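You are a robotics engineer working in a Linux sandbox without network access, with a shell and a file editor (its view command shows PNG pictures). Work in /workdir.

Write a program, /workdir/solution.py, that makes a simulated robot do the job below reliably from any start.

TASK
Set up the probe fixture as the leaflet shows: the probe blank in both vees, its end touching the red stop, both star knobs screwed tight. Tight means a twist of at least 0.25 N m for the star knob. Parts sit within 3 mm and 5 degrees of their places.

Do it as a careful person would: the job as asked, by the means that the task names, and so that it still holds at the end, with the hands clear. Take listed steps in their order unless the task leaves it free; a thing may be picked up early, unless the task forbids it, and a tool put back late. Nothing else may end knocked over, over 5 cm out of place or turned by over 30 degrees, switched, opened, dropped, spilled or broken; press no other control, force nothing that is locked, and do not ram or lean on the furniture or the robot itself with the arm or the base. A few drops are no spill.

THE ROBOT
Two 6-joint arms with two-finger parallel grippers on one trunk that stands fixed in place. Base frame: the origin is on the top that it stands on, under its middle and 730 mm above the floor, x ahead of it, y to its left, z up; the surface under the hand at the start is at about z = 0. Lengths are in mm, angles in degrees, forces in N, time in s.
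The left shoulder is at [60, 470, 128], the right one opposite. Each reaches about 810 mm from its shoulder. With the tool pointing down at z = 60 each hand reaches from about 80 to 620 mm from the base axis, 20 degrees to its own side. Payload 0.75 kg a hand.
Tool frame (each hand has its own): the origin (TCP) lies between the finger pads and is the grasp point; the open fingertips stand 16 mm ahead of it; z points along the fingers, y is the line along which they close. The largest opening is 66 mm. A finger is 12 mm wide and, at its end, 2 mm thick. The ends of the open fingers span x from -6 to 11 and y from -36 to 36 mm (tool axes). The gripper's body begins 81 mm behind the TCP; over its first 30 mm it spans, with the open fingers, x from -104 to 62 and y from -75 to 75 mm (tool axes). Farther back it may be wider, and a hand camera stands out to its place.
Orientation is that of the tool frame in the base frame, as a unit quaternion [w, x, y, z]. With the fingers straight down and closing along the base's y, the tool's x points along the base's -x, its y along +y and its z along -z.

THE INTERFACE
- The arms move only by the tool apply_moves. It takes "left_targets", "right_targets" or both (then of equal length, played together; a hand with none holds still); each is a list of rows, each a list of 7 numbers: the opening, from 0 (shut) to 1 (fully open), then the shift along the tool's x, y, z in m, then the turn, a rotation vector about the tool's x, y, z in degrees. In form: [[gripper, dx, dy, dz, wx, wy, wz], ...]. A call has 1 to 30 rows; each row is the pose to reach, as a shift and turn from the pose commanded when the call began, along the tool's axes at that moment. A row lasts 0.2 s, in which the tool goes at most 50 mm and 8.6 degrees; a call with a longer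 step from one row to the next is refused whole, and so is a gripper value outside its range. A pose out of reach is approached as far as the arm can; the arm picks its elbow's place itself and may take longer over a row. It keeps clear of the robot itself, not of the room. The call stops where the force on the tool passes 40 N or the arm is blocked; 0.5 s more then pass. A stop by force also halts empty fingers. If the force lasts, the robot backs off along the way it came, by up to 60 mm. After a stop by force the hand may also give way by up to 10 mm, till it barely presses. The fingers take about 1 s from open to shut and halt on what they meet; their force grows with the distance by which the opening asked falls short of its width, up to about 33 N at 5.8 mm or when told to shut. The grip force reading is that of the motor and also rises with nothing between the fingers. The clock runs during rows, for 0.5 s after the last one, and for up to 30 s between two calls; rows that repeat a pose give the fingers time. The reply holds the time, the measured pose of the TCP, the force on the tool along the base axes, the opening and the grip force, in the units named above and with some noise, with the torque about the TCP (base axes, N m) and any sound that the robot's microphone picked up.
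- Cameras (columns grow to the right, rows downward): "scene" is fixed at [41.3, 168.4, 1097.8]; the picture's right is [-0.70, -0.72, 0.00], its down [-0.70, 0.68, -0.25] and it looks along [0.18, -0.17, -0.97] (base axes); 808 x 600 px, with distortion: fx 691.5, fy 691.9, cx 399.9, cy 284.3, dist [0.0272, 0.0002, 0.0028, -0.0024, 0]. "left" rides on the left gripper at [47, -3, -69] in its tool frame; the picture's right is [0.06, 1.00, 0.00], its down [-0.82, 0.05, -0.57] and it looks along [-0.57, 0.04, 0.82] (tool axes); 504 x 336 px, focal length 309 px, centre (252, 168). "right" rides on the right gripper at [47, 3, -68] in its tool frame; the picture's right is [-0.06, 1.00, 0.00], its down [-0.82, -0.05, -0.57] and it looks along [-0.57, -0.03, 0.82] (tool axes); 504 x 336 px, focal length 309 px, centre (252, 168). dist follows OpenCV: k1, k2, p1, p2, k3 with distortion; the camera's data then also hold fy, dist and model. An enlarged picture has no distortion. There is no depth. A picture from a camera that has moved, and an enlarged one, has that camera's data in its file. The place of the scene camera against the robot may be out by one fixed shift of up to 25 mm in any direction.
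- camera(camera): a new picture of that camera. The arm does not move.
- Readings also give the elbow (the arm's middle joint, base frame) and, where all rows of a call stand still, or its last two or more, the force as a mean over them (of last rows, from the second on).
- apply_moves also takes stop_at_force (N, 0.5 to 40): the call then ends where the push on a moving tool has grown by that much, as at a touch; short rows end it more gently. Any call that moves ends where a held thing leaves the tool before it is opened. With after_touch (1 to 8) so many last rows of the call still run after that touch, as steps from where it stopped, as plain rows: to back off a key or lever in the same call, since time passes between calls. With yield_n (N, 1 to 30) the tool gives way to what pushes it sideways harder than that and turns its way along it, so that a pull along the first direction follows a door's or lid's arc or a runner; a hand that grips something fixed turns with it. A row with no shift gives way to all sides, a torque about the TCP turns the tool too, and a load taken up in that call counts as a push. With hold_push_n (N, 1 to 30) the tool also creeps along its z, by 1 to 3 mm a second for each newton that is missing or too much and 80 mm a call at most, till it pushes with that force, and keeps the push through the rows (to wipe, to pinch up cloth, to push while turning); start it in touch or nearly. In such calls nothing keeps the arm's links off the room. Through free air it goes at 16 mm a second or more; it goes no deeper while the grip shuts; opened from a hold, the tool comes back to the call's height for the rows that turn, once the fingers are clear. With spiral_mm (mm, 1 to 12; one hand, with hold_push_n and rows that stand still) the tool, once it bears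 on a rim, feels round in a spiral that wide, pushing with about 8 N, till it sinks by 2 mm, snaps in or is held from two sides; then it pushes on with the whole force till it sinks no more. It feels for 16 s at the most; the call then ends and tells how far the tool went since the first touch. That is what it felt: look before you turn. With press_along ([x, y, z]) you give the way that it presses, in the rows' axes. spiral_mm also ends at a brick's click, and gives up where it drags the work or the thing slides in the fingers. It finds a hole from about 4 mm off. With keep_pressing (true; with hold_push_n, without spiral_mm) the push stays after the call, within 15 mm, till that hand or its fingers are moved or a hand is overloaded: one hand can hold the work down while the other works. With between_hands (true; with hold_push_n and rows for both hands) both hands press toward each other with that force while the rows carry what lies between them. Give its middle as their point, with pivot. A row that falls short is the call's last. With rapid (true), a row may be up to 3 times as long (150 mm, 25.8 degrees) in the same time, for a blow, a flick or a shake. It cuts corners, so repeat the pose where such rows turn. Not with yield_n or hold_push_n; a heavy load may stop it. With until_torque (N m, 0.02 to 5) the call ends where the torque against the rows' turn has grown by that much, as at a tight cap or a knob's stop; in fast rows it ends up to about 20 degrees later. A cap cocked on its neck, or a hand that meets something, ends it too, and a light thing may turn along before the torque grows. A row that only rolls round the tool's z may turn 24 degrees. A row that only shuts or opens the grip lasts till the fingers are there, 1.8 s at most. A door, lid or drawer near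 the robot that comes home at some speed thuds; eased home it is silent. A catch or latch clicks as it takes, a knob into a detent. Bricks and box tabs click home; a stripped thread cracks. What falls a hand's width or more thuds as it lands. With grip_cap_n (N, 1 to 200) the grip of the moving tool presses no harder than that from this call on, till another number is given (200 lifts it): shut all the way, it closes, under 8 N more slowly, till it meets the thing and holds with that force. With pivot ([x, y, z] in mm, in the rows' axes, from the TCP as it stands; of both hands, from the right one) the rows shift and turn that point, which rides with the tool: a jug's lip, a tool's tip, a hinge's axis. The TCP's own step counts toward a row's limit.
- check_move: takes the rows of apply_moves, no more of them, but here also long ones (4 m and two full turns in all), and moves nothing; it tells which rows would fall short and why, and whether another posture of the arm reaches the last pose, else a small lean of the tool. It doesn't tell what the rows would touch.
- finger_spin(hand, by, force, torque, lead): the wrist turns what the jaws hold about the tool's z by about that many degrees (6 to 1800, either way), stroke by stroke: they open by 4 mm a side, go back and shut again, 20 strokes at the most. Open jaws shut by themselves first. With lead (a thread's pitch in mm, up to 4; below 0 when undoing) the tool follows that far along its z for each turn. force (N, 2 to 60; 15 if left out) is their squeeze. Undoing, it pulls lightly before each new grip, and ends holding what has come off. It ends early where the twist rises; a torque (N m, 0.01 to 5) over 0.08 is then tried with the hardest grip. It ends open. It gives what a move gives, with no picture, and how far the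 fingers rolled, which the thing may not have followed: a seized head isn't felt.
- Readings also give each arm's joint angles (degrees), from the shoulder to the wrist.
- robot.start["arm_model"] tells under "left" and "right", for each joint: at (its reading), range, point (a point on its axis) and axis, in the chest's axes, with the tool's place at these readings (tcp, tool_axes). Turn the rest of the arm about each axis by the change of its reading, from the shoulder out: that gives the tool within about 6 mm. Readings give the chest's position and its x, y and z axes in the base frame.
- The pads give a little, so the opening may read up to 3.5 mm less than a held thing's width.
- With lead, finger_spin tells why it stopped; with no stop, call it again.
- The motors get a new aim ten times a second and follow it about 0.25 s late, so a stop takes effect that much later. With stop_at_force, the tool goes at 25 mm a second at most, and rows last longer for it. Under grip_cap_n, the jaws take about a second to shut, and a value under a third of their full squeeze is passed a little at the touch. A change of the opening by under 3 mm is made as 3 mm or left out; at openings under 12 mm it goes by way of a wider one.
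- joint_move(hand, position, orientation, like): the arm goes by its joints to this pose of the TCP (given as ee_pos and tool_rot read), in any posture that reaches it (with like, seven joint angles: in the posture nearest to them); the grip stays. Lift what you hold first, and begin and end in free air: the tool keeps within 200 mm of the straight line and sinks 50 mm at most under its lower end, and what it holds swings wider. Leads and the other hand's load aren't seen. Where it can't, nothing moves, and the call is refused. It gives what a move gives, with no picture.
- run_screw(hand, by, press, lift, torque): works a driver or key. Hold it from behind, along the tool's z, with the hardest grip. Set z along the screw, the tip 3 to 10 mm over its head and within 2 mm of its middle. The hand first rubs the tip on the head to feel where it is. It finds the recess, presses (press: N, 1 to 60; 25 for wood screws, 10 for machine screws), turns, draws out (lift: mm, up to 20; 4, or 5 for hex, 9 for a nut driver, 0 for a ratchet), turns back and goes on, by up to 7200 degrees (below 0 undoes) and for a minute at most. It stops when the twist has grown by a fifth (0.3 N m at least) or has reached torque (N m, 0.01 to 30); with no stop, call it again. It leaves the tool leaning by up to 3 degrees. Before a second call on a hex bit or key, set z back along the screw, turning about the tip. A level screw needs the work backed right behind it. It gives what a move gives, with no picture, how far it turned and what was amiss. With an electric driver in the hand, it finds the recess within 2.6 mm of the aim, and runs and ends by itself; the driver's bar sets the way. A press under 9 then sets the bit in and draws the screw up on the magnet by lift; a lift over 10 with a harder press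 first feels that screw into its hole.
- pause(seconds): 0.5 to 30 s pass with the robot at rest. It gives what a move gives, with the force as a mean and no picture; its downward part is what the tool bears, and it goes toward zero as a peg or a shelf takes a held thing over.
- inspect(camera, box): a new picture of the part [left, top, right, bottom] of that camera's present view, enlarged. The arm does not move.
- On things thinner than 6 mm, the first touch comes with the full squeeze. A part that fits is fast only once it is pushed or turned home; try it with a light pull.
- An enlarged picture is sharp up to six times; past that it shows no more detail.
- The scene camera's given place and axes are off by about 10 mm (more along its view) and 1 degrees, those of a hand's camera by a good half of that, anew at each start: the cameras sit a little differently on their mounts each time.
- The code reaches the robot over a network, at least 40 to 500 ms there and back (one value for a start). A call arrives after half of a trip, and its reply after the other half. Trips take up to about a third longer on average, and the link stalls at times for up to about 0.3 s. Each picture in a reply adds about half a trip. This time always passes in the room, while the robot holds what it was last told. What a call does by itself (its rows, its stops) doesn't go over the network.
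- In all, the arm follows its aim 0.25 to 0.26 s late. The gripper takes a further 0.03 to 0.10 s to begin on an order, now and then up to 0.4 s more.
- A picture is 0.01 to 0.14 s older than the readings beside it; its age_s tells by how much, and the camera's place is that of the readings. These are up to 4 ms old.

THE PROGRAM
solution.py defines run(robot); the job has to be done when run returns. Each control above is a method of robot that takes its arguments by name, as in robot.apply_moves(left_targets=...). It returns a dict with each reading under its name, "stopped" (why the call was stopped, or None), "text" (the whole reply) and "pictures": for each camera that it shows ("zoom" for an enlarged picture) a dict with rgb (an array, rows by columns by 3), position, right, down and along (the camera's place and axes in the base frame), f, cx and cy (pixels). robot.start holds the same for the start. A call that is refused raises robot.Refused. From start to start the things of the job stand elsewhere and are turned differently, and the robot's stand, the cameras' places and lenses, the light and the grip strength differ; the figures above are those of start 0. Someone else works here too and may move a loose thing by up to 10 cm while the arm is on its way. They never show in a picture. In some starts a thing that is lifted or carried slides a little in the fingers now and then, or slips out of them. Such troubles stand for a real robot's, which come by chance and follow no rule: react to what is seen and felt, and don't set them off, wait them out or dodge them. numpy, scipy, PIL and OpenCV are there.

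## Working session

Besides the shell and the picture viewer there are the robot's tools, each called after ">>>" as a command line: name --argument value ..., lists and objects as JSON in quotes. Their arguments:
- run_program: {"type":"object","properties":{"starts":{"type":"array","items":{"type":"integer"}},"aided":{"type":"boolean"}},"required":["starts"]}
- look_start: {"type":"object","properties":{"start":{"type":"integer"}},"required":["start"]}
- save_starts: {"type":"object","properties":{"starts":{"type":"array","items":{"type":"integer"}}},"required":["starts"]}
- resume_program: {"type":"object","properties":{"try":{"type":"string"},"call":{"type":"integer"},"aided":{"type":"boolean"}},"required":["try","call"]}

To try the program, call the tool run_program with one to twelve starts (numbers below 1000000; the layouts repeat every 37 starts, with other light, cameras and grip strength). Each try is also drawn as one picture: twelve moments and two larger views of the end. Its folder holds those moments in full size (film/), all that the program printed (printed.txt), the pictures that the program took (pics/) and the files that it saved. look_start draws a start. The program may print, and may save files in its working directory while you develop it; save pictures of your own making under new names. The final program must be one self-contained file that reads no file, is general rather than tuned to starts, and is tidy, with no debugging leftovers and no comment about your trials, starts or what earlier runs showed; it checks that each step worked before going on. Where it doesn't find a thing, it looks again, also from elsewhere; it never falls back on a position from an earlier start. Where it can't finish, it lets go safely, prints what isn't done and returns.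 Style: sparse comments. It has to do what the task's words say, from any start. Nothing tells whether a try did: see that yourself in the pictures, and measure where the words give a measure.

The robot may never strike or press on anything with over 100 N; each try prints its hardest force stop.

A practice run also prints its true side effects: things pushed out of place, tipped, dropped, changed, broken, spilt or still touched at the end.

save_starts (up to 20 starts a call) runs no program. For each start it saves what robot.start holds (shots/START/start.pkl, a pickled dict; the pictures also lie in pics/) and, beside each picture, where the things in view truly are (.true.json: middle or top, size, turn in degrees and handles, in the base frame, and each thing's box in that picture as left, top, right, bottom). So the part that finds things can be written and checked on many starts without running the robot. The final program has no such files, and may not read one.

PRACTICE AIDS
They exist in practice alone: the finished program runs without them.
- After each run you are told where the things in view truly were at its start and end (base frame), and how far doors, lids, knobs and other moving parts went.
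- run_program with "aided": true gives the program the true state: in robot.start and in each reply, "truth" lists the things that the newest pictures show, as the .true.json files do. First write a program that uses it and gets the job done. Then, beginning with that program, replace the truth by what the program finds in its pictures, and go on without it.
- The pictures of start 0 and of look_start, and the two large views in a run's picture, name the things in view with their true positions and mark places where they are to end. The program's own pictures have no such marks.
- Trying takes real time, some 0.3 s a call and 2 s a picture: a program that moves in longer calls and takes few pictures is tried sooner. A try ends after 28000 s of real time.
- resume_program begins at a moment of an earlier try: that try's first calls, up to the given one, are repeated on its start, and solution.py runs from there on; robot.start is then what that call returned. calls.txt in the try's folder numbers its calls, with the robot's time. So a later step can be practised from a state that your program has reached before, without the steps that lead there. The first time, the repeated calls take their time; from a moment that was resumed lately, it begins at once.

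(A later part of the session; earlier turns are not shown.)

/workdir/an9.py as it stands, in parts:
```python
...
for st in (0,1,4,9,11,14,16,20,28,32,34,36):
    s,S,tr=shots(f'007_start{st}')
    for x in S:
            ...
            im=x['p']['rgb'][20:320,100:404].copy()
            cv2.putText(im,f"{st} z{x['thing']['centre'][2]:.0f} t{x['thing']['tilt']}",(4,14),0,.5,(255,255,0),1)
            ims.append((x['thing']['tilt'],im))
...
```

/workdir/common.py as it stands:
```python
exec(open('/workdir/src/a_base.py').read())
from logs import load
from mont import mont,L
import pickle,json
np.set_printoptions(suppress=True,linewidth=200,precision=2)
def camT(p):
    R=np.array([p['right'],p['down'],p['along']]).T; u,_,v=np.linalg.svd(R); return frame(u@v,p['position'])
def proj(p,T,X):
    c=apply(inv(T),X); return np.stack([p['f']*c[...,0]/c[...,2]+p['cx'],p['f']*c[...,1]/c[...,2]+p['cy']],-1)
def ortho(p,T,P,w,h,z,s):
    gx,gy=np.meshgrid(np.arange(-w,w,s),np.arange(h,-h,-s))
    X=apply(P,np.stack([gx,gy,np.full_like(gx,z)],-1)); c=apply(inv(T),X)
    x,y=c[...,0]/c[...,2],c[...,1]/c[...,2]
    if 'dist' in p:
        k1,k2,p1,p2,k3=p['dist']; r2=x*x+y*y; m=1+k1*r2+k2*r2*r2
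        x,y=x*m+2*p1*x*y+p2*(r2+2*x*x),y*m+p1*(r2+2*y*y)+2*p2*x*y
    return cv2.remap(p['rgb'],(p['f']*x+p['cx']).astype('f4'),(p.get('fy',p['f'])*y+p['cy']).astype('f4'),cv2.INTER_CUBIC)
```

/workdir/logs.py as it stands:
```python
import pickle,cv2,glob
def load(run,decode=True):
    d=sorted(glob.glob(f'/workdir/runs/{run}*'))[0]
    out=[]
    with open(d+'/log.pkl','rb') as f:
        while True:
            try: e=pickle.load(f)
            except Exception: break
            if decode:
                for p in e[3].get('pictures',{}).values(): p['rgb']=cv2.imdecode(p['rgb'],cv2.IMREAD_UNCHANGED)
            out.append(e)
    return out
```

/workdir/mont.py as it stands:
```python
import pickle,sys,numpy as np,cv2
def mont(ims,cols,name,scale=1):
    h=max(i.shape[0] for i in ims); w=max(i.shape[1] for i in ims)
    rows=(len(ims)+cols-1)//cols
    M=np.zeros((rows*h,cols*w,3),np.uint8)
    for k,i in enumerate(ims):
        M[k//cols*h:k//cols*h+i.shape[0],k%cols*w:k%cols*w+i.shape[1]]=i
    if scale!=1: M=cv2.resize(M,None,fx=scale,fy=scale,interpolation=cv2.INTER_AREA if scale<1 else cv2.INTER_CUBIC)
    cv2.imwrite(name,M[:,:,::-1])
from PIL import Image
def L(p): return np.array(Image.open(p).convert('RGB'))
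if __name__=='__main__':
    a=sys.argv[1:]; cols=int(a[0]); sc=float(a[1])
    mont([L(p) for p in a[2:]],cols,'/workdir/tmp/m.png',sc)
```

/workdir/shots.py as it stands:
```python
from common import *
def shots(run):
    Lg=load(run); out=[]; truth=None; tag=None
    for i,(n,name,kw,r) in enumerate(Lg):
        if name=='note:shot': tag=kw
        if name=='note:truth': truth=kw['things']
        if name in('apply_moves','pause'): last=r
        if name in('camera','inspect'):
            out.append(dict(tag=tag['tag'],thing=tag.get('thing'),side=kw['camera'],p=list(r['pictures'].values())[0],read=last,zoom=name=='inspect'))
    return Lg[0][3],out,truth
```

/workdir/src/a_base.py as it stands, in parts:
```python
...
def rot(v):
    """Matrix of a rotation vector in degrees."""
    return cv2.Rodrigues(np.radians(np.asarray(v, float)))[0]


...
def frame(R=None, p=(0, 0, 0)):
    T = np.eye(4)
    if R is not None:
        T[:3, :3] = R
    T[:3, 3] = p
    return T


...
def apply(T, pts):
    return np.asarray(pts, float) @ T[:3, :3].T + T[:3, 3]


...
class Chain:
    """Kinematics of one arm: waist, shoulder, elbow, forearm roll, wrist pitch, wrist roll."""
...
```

View /workdir/tmp/m.png

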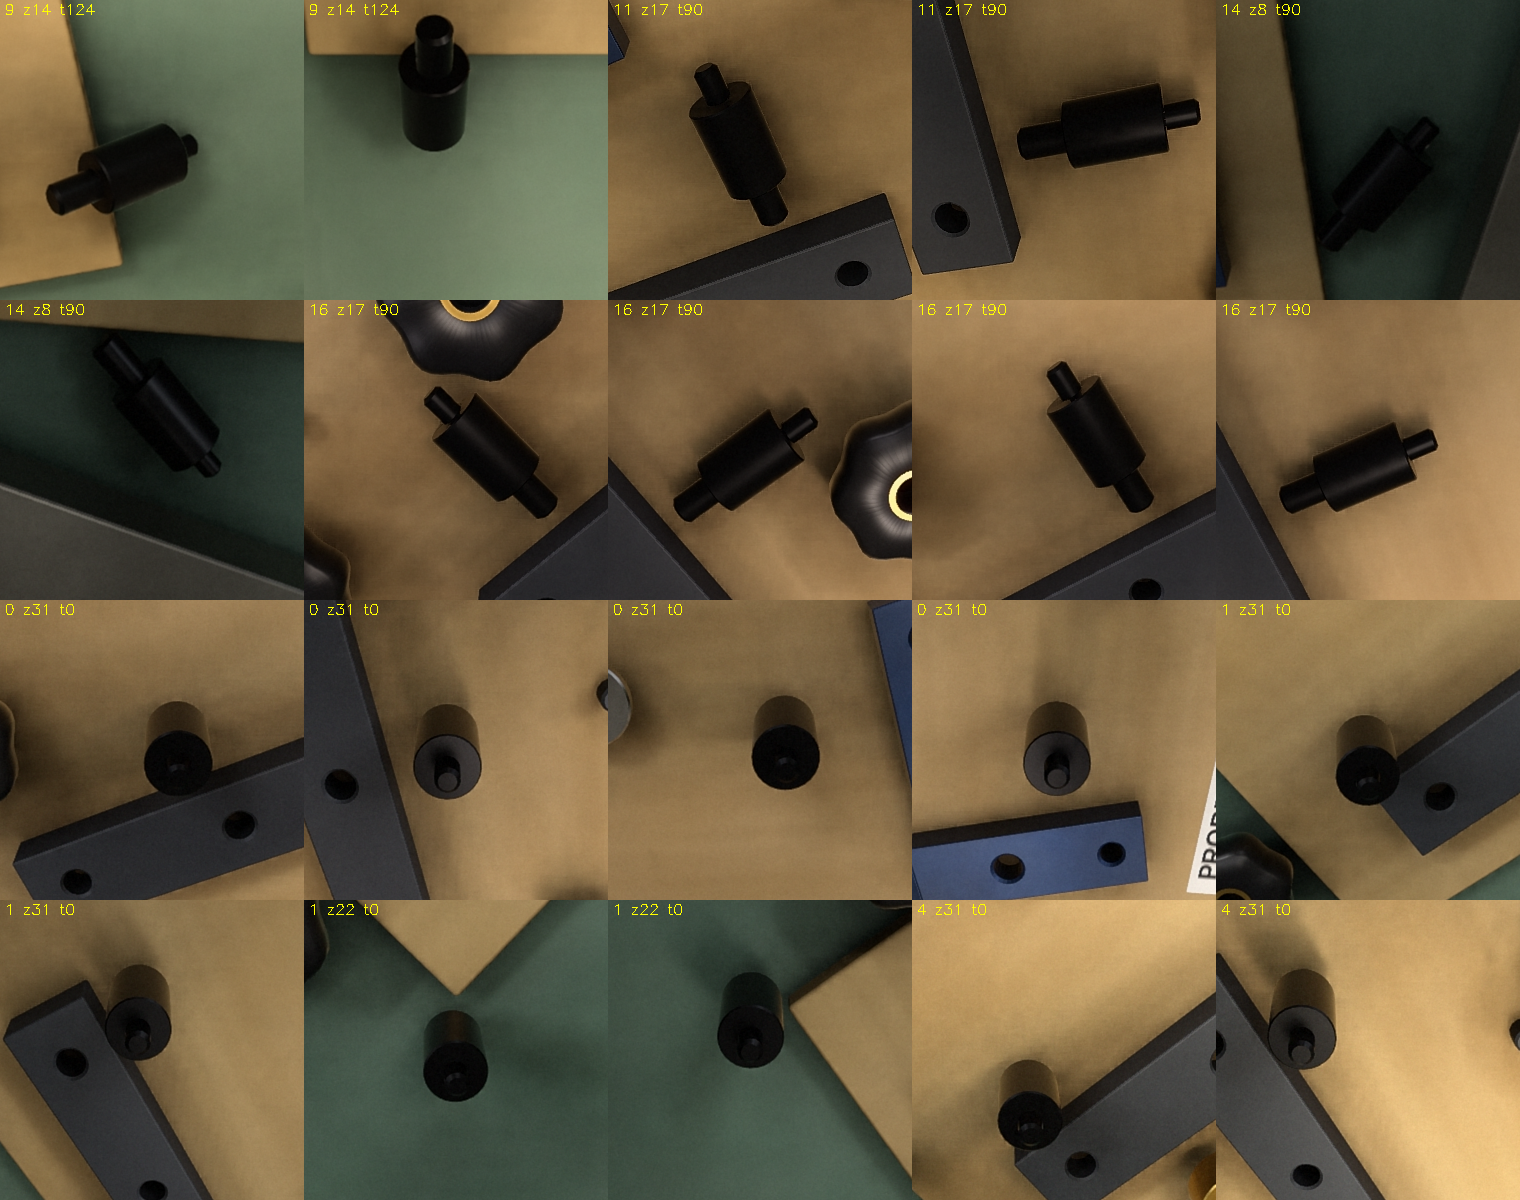

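```bash
cd /workdir; python3 - <<'E'
from shots import *
want={'dowelled':10,'strap':10,'star':10,'end stop':10,'height':10,'dowel pin':10,'thick':5,'probe':5}
got={k:[] for k in want}
for st in (0,1,4,9,11,14,16,20,28,32,34,36):
    s,S,tr=shots(f'007_start{st}')
    for x in S:
        for name in want:
          if x['tag']=='close' and x['zoom'] and x['thing']['name'].startswith(name):
            im=x['p']['rgb'][20:320,100:404].copy()
            cv2.putText(im,f"{st} z{x['thing']['centre'][2]:.0f} t{x['thing']['tilt']}",(4,14),0,.5,(255,255,0),1)
            got[name].append((x['thing']['tilt'],im))
def pick(k):
    g=sorted(got[k],key=lambda a:-a[0]); t=[i for a,i in g if a>3][:want[k]-3]; u=[i for a,i in g if a<=3]
    return (t+u[::max(1,len(u)//(want[k]-len(t)))])[:want[k]]
mont(pick('dowelled')+pick('strap'),5,'tmp/m1.png')
mont(pick('star')+pick('end stop'),5,'tmp/m2.png')
mont(pick('height')+pick('dowel pin')+pick('thick'),5,'tmp/m3.png')
E
```

```text
(no output)
```

View /workdir/tmp/m1.png

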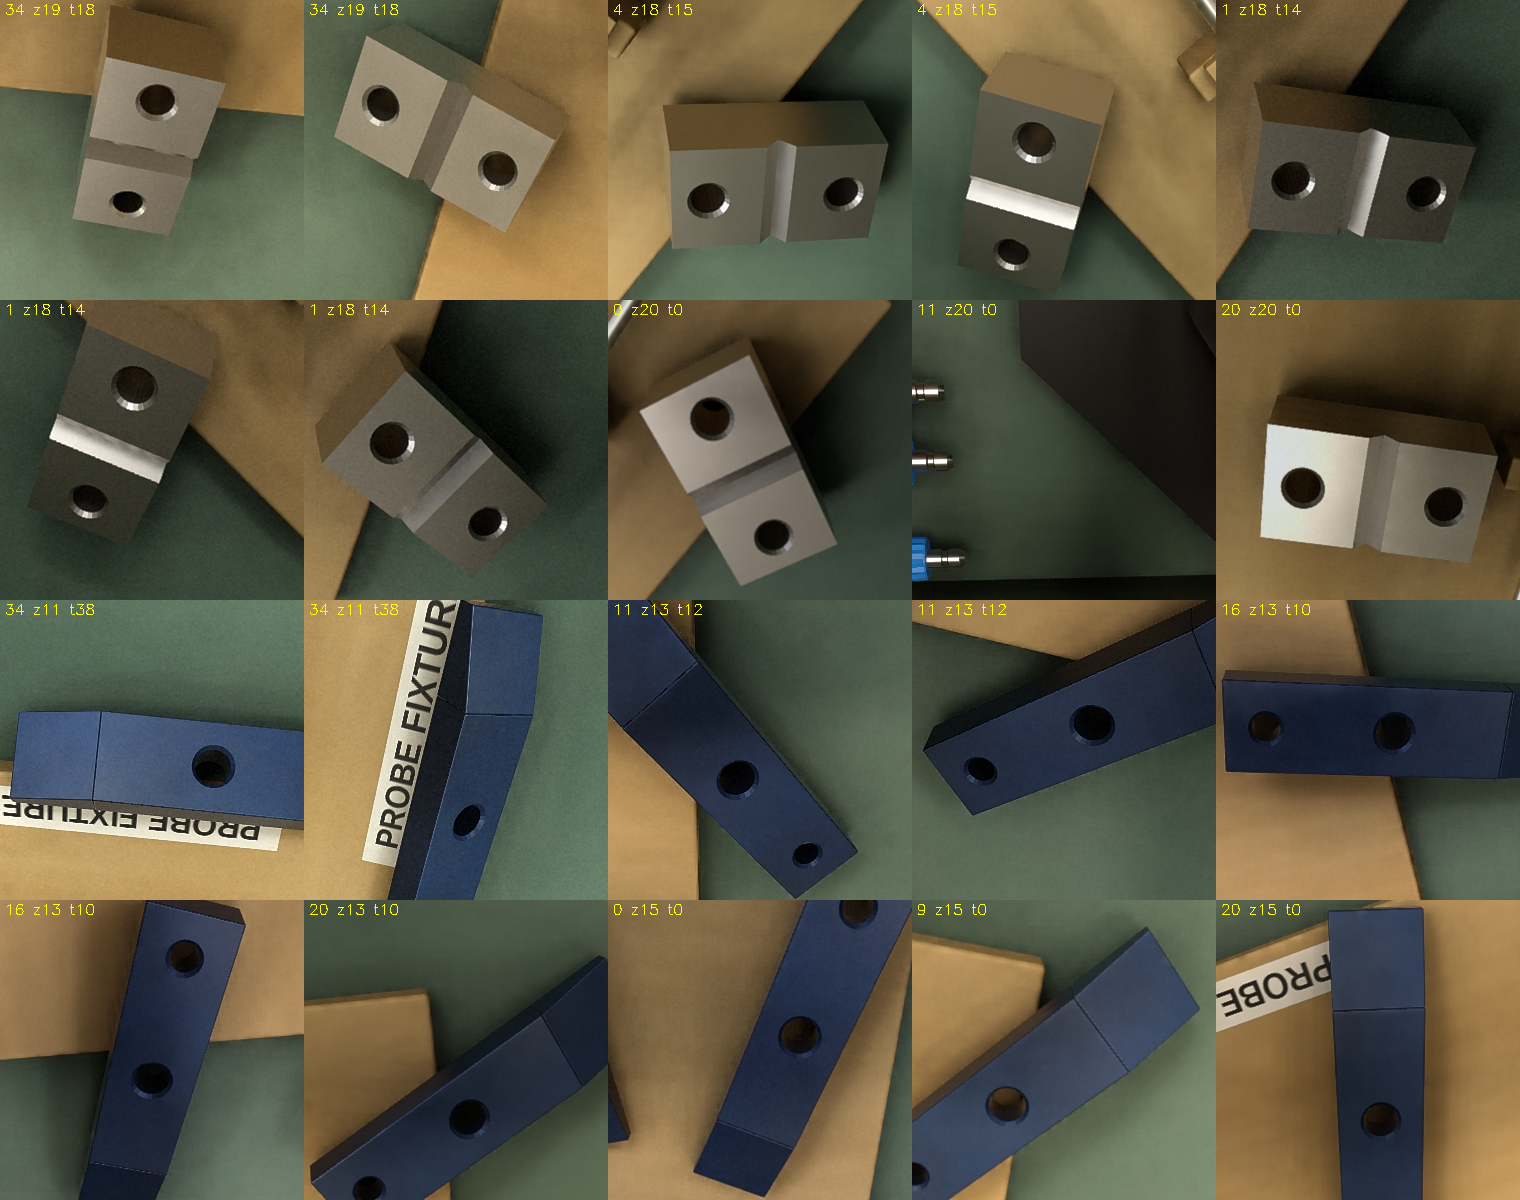

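View /workdir/tmp/m2.png

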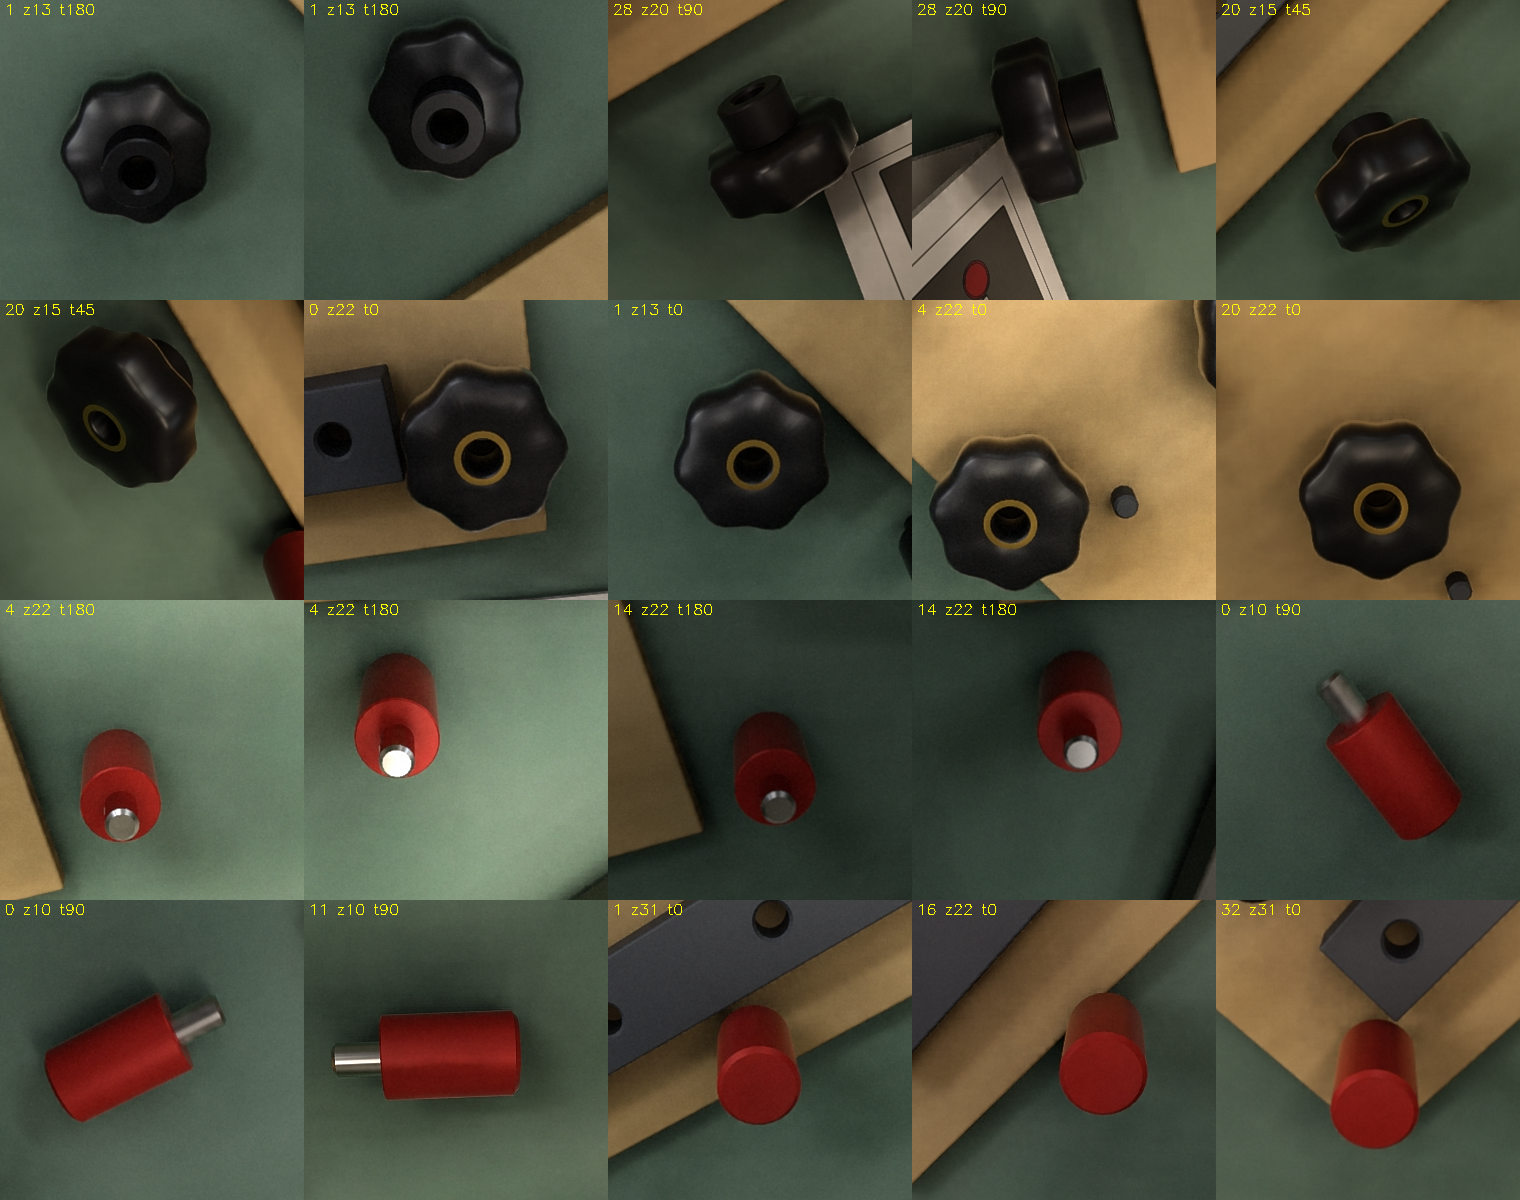

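View /workdir/tmp/m3.png

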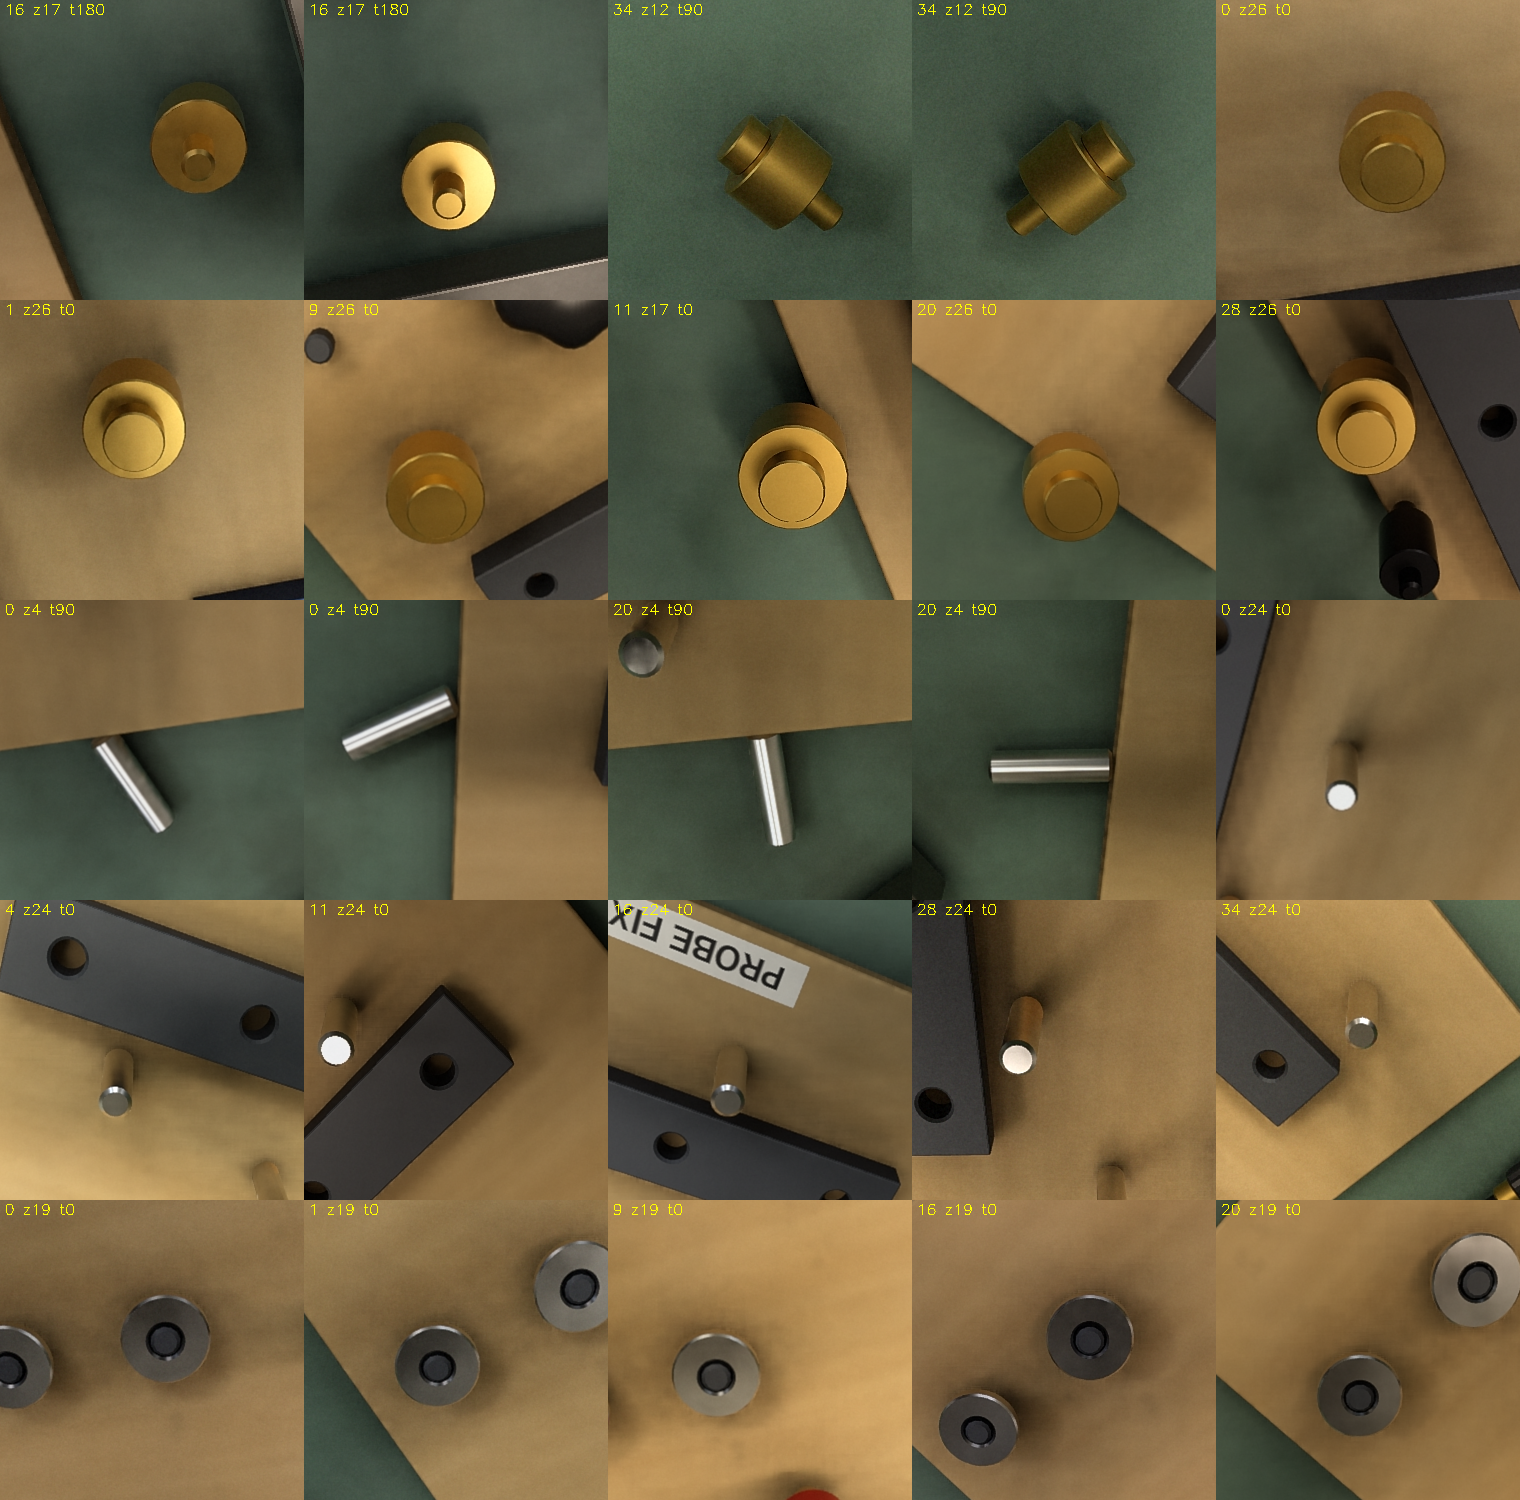

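```bash
cd /workdir; python3 - <<'E'
from common import *
import glob
for st in range(37):
    s=pickle.load(open(f'shots/{st}/start.pkl','rb'))
    d=json.load(open(f'shots/{st}/pics/000_scene.true.json')) if glob.glob(f'shots/{st}/pics/000_scene.true.json') else json.load(open(glob.glob(f'shots/{st}/pics/*scene.true.json')[0]))
    d=d if isinstance(d,list) else d.get('things',d)
    p=[t for t in d if t['name']=='tooling plate'][0]
    P=frame(rot([0,0,p['yaw']]),[*p['centre'][:2],0])
    ch={h:Chain(s['arm_model'][h],np.array(s['chest position'])) for h in('left','right')}
    def D(h,xy): return np.linalg.norm((apply(P,[*xy,0])-ch[h].shoulder)[:2])
    f=lambda h,L:' '.join('%3.0f'%D(h,x) for x in L)
    print('%2d'%st,p['centre'][:2],p['yaw'],ch['left'].shoulder[:2].round(),'studL',f('left',[(-50,16),(50,16)]),'studR',f('right',[(-50,16),(50,16)]),'veeL',f('left',[(-50,-25),(50,-25)]),'stop/setR',f('right',[(110,-25),(-105,30)]))
print(ch['left'].range, ch['left'].crook)
E
```

```text
 0 [250.0, 57.0] 36.0 [ 60. 470.] studL 452 432 studR 529 611 veeL 491 473 stop/setR 642 497
 1 [400.0, 77.0] -108.0 [ 60. 470.] studL 510 560 studR 696 600 veeL 473 527 stop/setR 531 753
 2 [331.0, 75.0] -115.0 [ 60. 470.] studL 470 519 studR 659 559 veeL 433 486 stop/setR 498 715
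 3 [277.0, -2.0] -21.0 [ 60. 470.] studL 473 546 studR 531 537 veeL 504 573 stop/setR 511 549
 4 [234.0, 55.0] 135.0 [ 60. 470.] studL 502 411 studR 518 564 veeL 489 394 stop/setR 631 486
 5 [319.0, 127.0] -3.0 [ 60. 470.] studL 386 452 studR 650 684 veeL 420 482 stop/setR 675 651
 6 [285.0, 55.0] -90.0 [ 60. 470.] studL 437 524 studR 623 533 veeL 416 506 stop/setR 461 680
 7 [277.0, 80.0] 12.0 [ 60. 470.] studL 418 449 studR 579 633 veeL 459 487 stop/setR 640 568
 8 [309.0, 124.0] -14.0 [ 60. 470.] studL 378 456 studR 654 669 veeL 408 481 stop/setR 646 667
 9 [265.0, 120.0] 165.0 [ 60. 470.] studL 453 384 studR 614 607 veeL 427 353 stop/setR 651 612
10 [271.0, 84.0] 134.0 [ 60. 470.] studL 492 397 studR 558 602 veeL 483 385 stop/setR 668 527
11 [284.0, -26.0] -45.0 [ 60. 470.] studL 492 586 studR 530 500 veeL 508 600 stop/setR 450 566
12 [254.0, 104.0] 28.0 [ 60. 470.] studL 401 401 studR 582 654 veeL 442 442 stop/setR 675 558
13 [280.0, 90.0] 39.0 [ 60. 470.] studL 434 418 studR 567 653 veeL 474 459 stop/setR 689 531
14 [359.0, -12.0] 72.0 [ 60. 470.] studL 589 523 studR 495 592 veeL 619 557 stop/setR 660 438
15 [256.0, 1.0] -156.0 [ 60. 470.] studL 526 528 studR 537 463 veeL 485 487 stop/setR 457 573
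16 [400.0, -22.0] 96.0 [ 60. 470.] studL 636 547 studR 515 590 veeL 654 568 stop/setR 662 468
17 [275.0, 104.0] 12.0 [ 60. 470.] studL 396 428 studR 602 654 veeL 436 466 stop/setR 660 591
18 [320.0, -17.0] 60.0 [ 60. 470.] studL 567 513 studR 473 573 veeL 600 550 stop/setR 633 418
19 [368.0, 50.0] -49.0 [ 60. 470.] studL 470 570 studR 637 606 veeL 474 573 stop/setR 554 672
20 [301.0, 17.0] 38.0 [ 60. 470.] studL 509 491 studR 506 595 veeL 548 532 stop/setR 635 467
21 [333.0, 41.0] -176.0 [ 60. 470.] studL 548 501 studR 595 540 veeL 513 464 stop/setR 552 619
22 [415.0, -22.0] 109.0 [ 60. 470.] studL 651 554 studR 532 587 veeL 662 567 stop/setR 657 495
23 [312.0, -3.0] -30.0 [ 60. 470.] studL 485 571 studR 550 548 veeL 509 592 stop/setR 514 573
24 [368.0, -77.0] 136.0 [ 60. 470.] studL 680 585 studR 481 491 veeL 670 573 stop/setR 546 470
25 [313.0, 61.0] -63.0 [ 60. 470.] studL 433 532 studR 632 573 veeL 430 530 stop/setR 506 679
26 [334.0, 36.0] 159.0 [ 60. 470.] studL 563 485 studR 568 555 veeL 541 458 stop/setR 597 570
27 [326.0, 4.0] 153.0 [ 60. 470.] studL 587 505 studR 532 528 veeL 567 481 stop/setR 575 528
28 [227.0, -20.0] -71.0 [ 60. 470.] studL 468 568 studR 529 454 veeL 468 568 stop/setR 382 582
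29 [339.0, 84.0] -39.0 [ 60. 470.] studL 424 521 studR 648 627 veeL 436 531 stop/setR 581 679
30 [279.0, 157.0] 1.0 [ 60. 470.] studL 342 400 studR 664 698 veeL 379 431 stop/setR 688 665
31 [277.0, -38.0] 148.0 [ 60. 470.] studL 603 522 studR 465 475 veeL 581 497 stop/setR 530 455
32 [249.0, -27.0] 124.0 [ 60. 470.] studL 584 488 studR 442 498 veeL 576 478 stop/setR 568 406
33 [255.0, 78.0] 117.0 [ 60. 470.] studL 488 388 studR 536 606 veeL 488 388 stop/setR 678 491
34 [329.0, -4.0] 177.0 [ 60. 470.] studL 587 534 studR 549 502 veeL 554 498 stop/setR 522 569
35 [374.0, -63.0] 35.0 [ 60. 470.] studL 609 601 studR 472 566 veeL 649 642 stop/setR 614 427
36 [356.0, 85.0] -4.0 [ 60. 470.] studL 441 509 studR 626 665 veeL 474 538 stop/setR 661 623
[[-175.  175.]
 [-104.   70.]
 [   2.  178.]
 [-175.  175.]
 [-105.  126.]
 [-175.  175.]] 11.234867732582188
```

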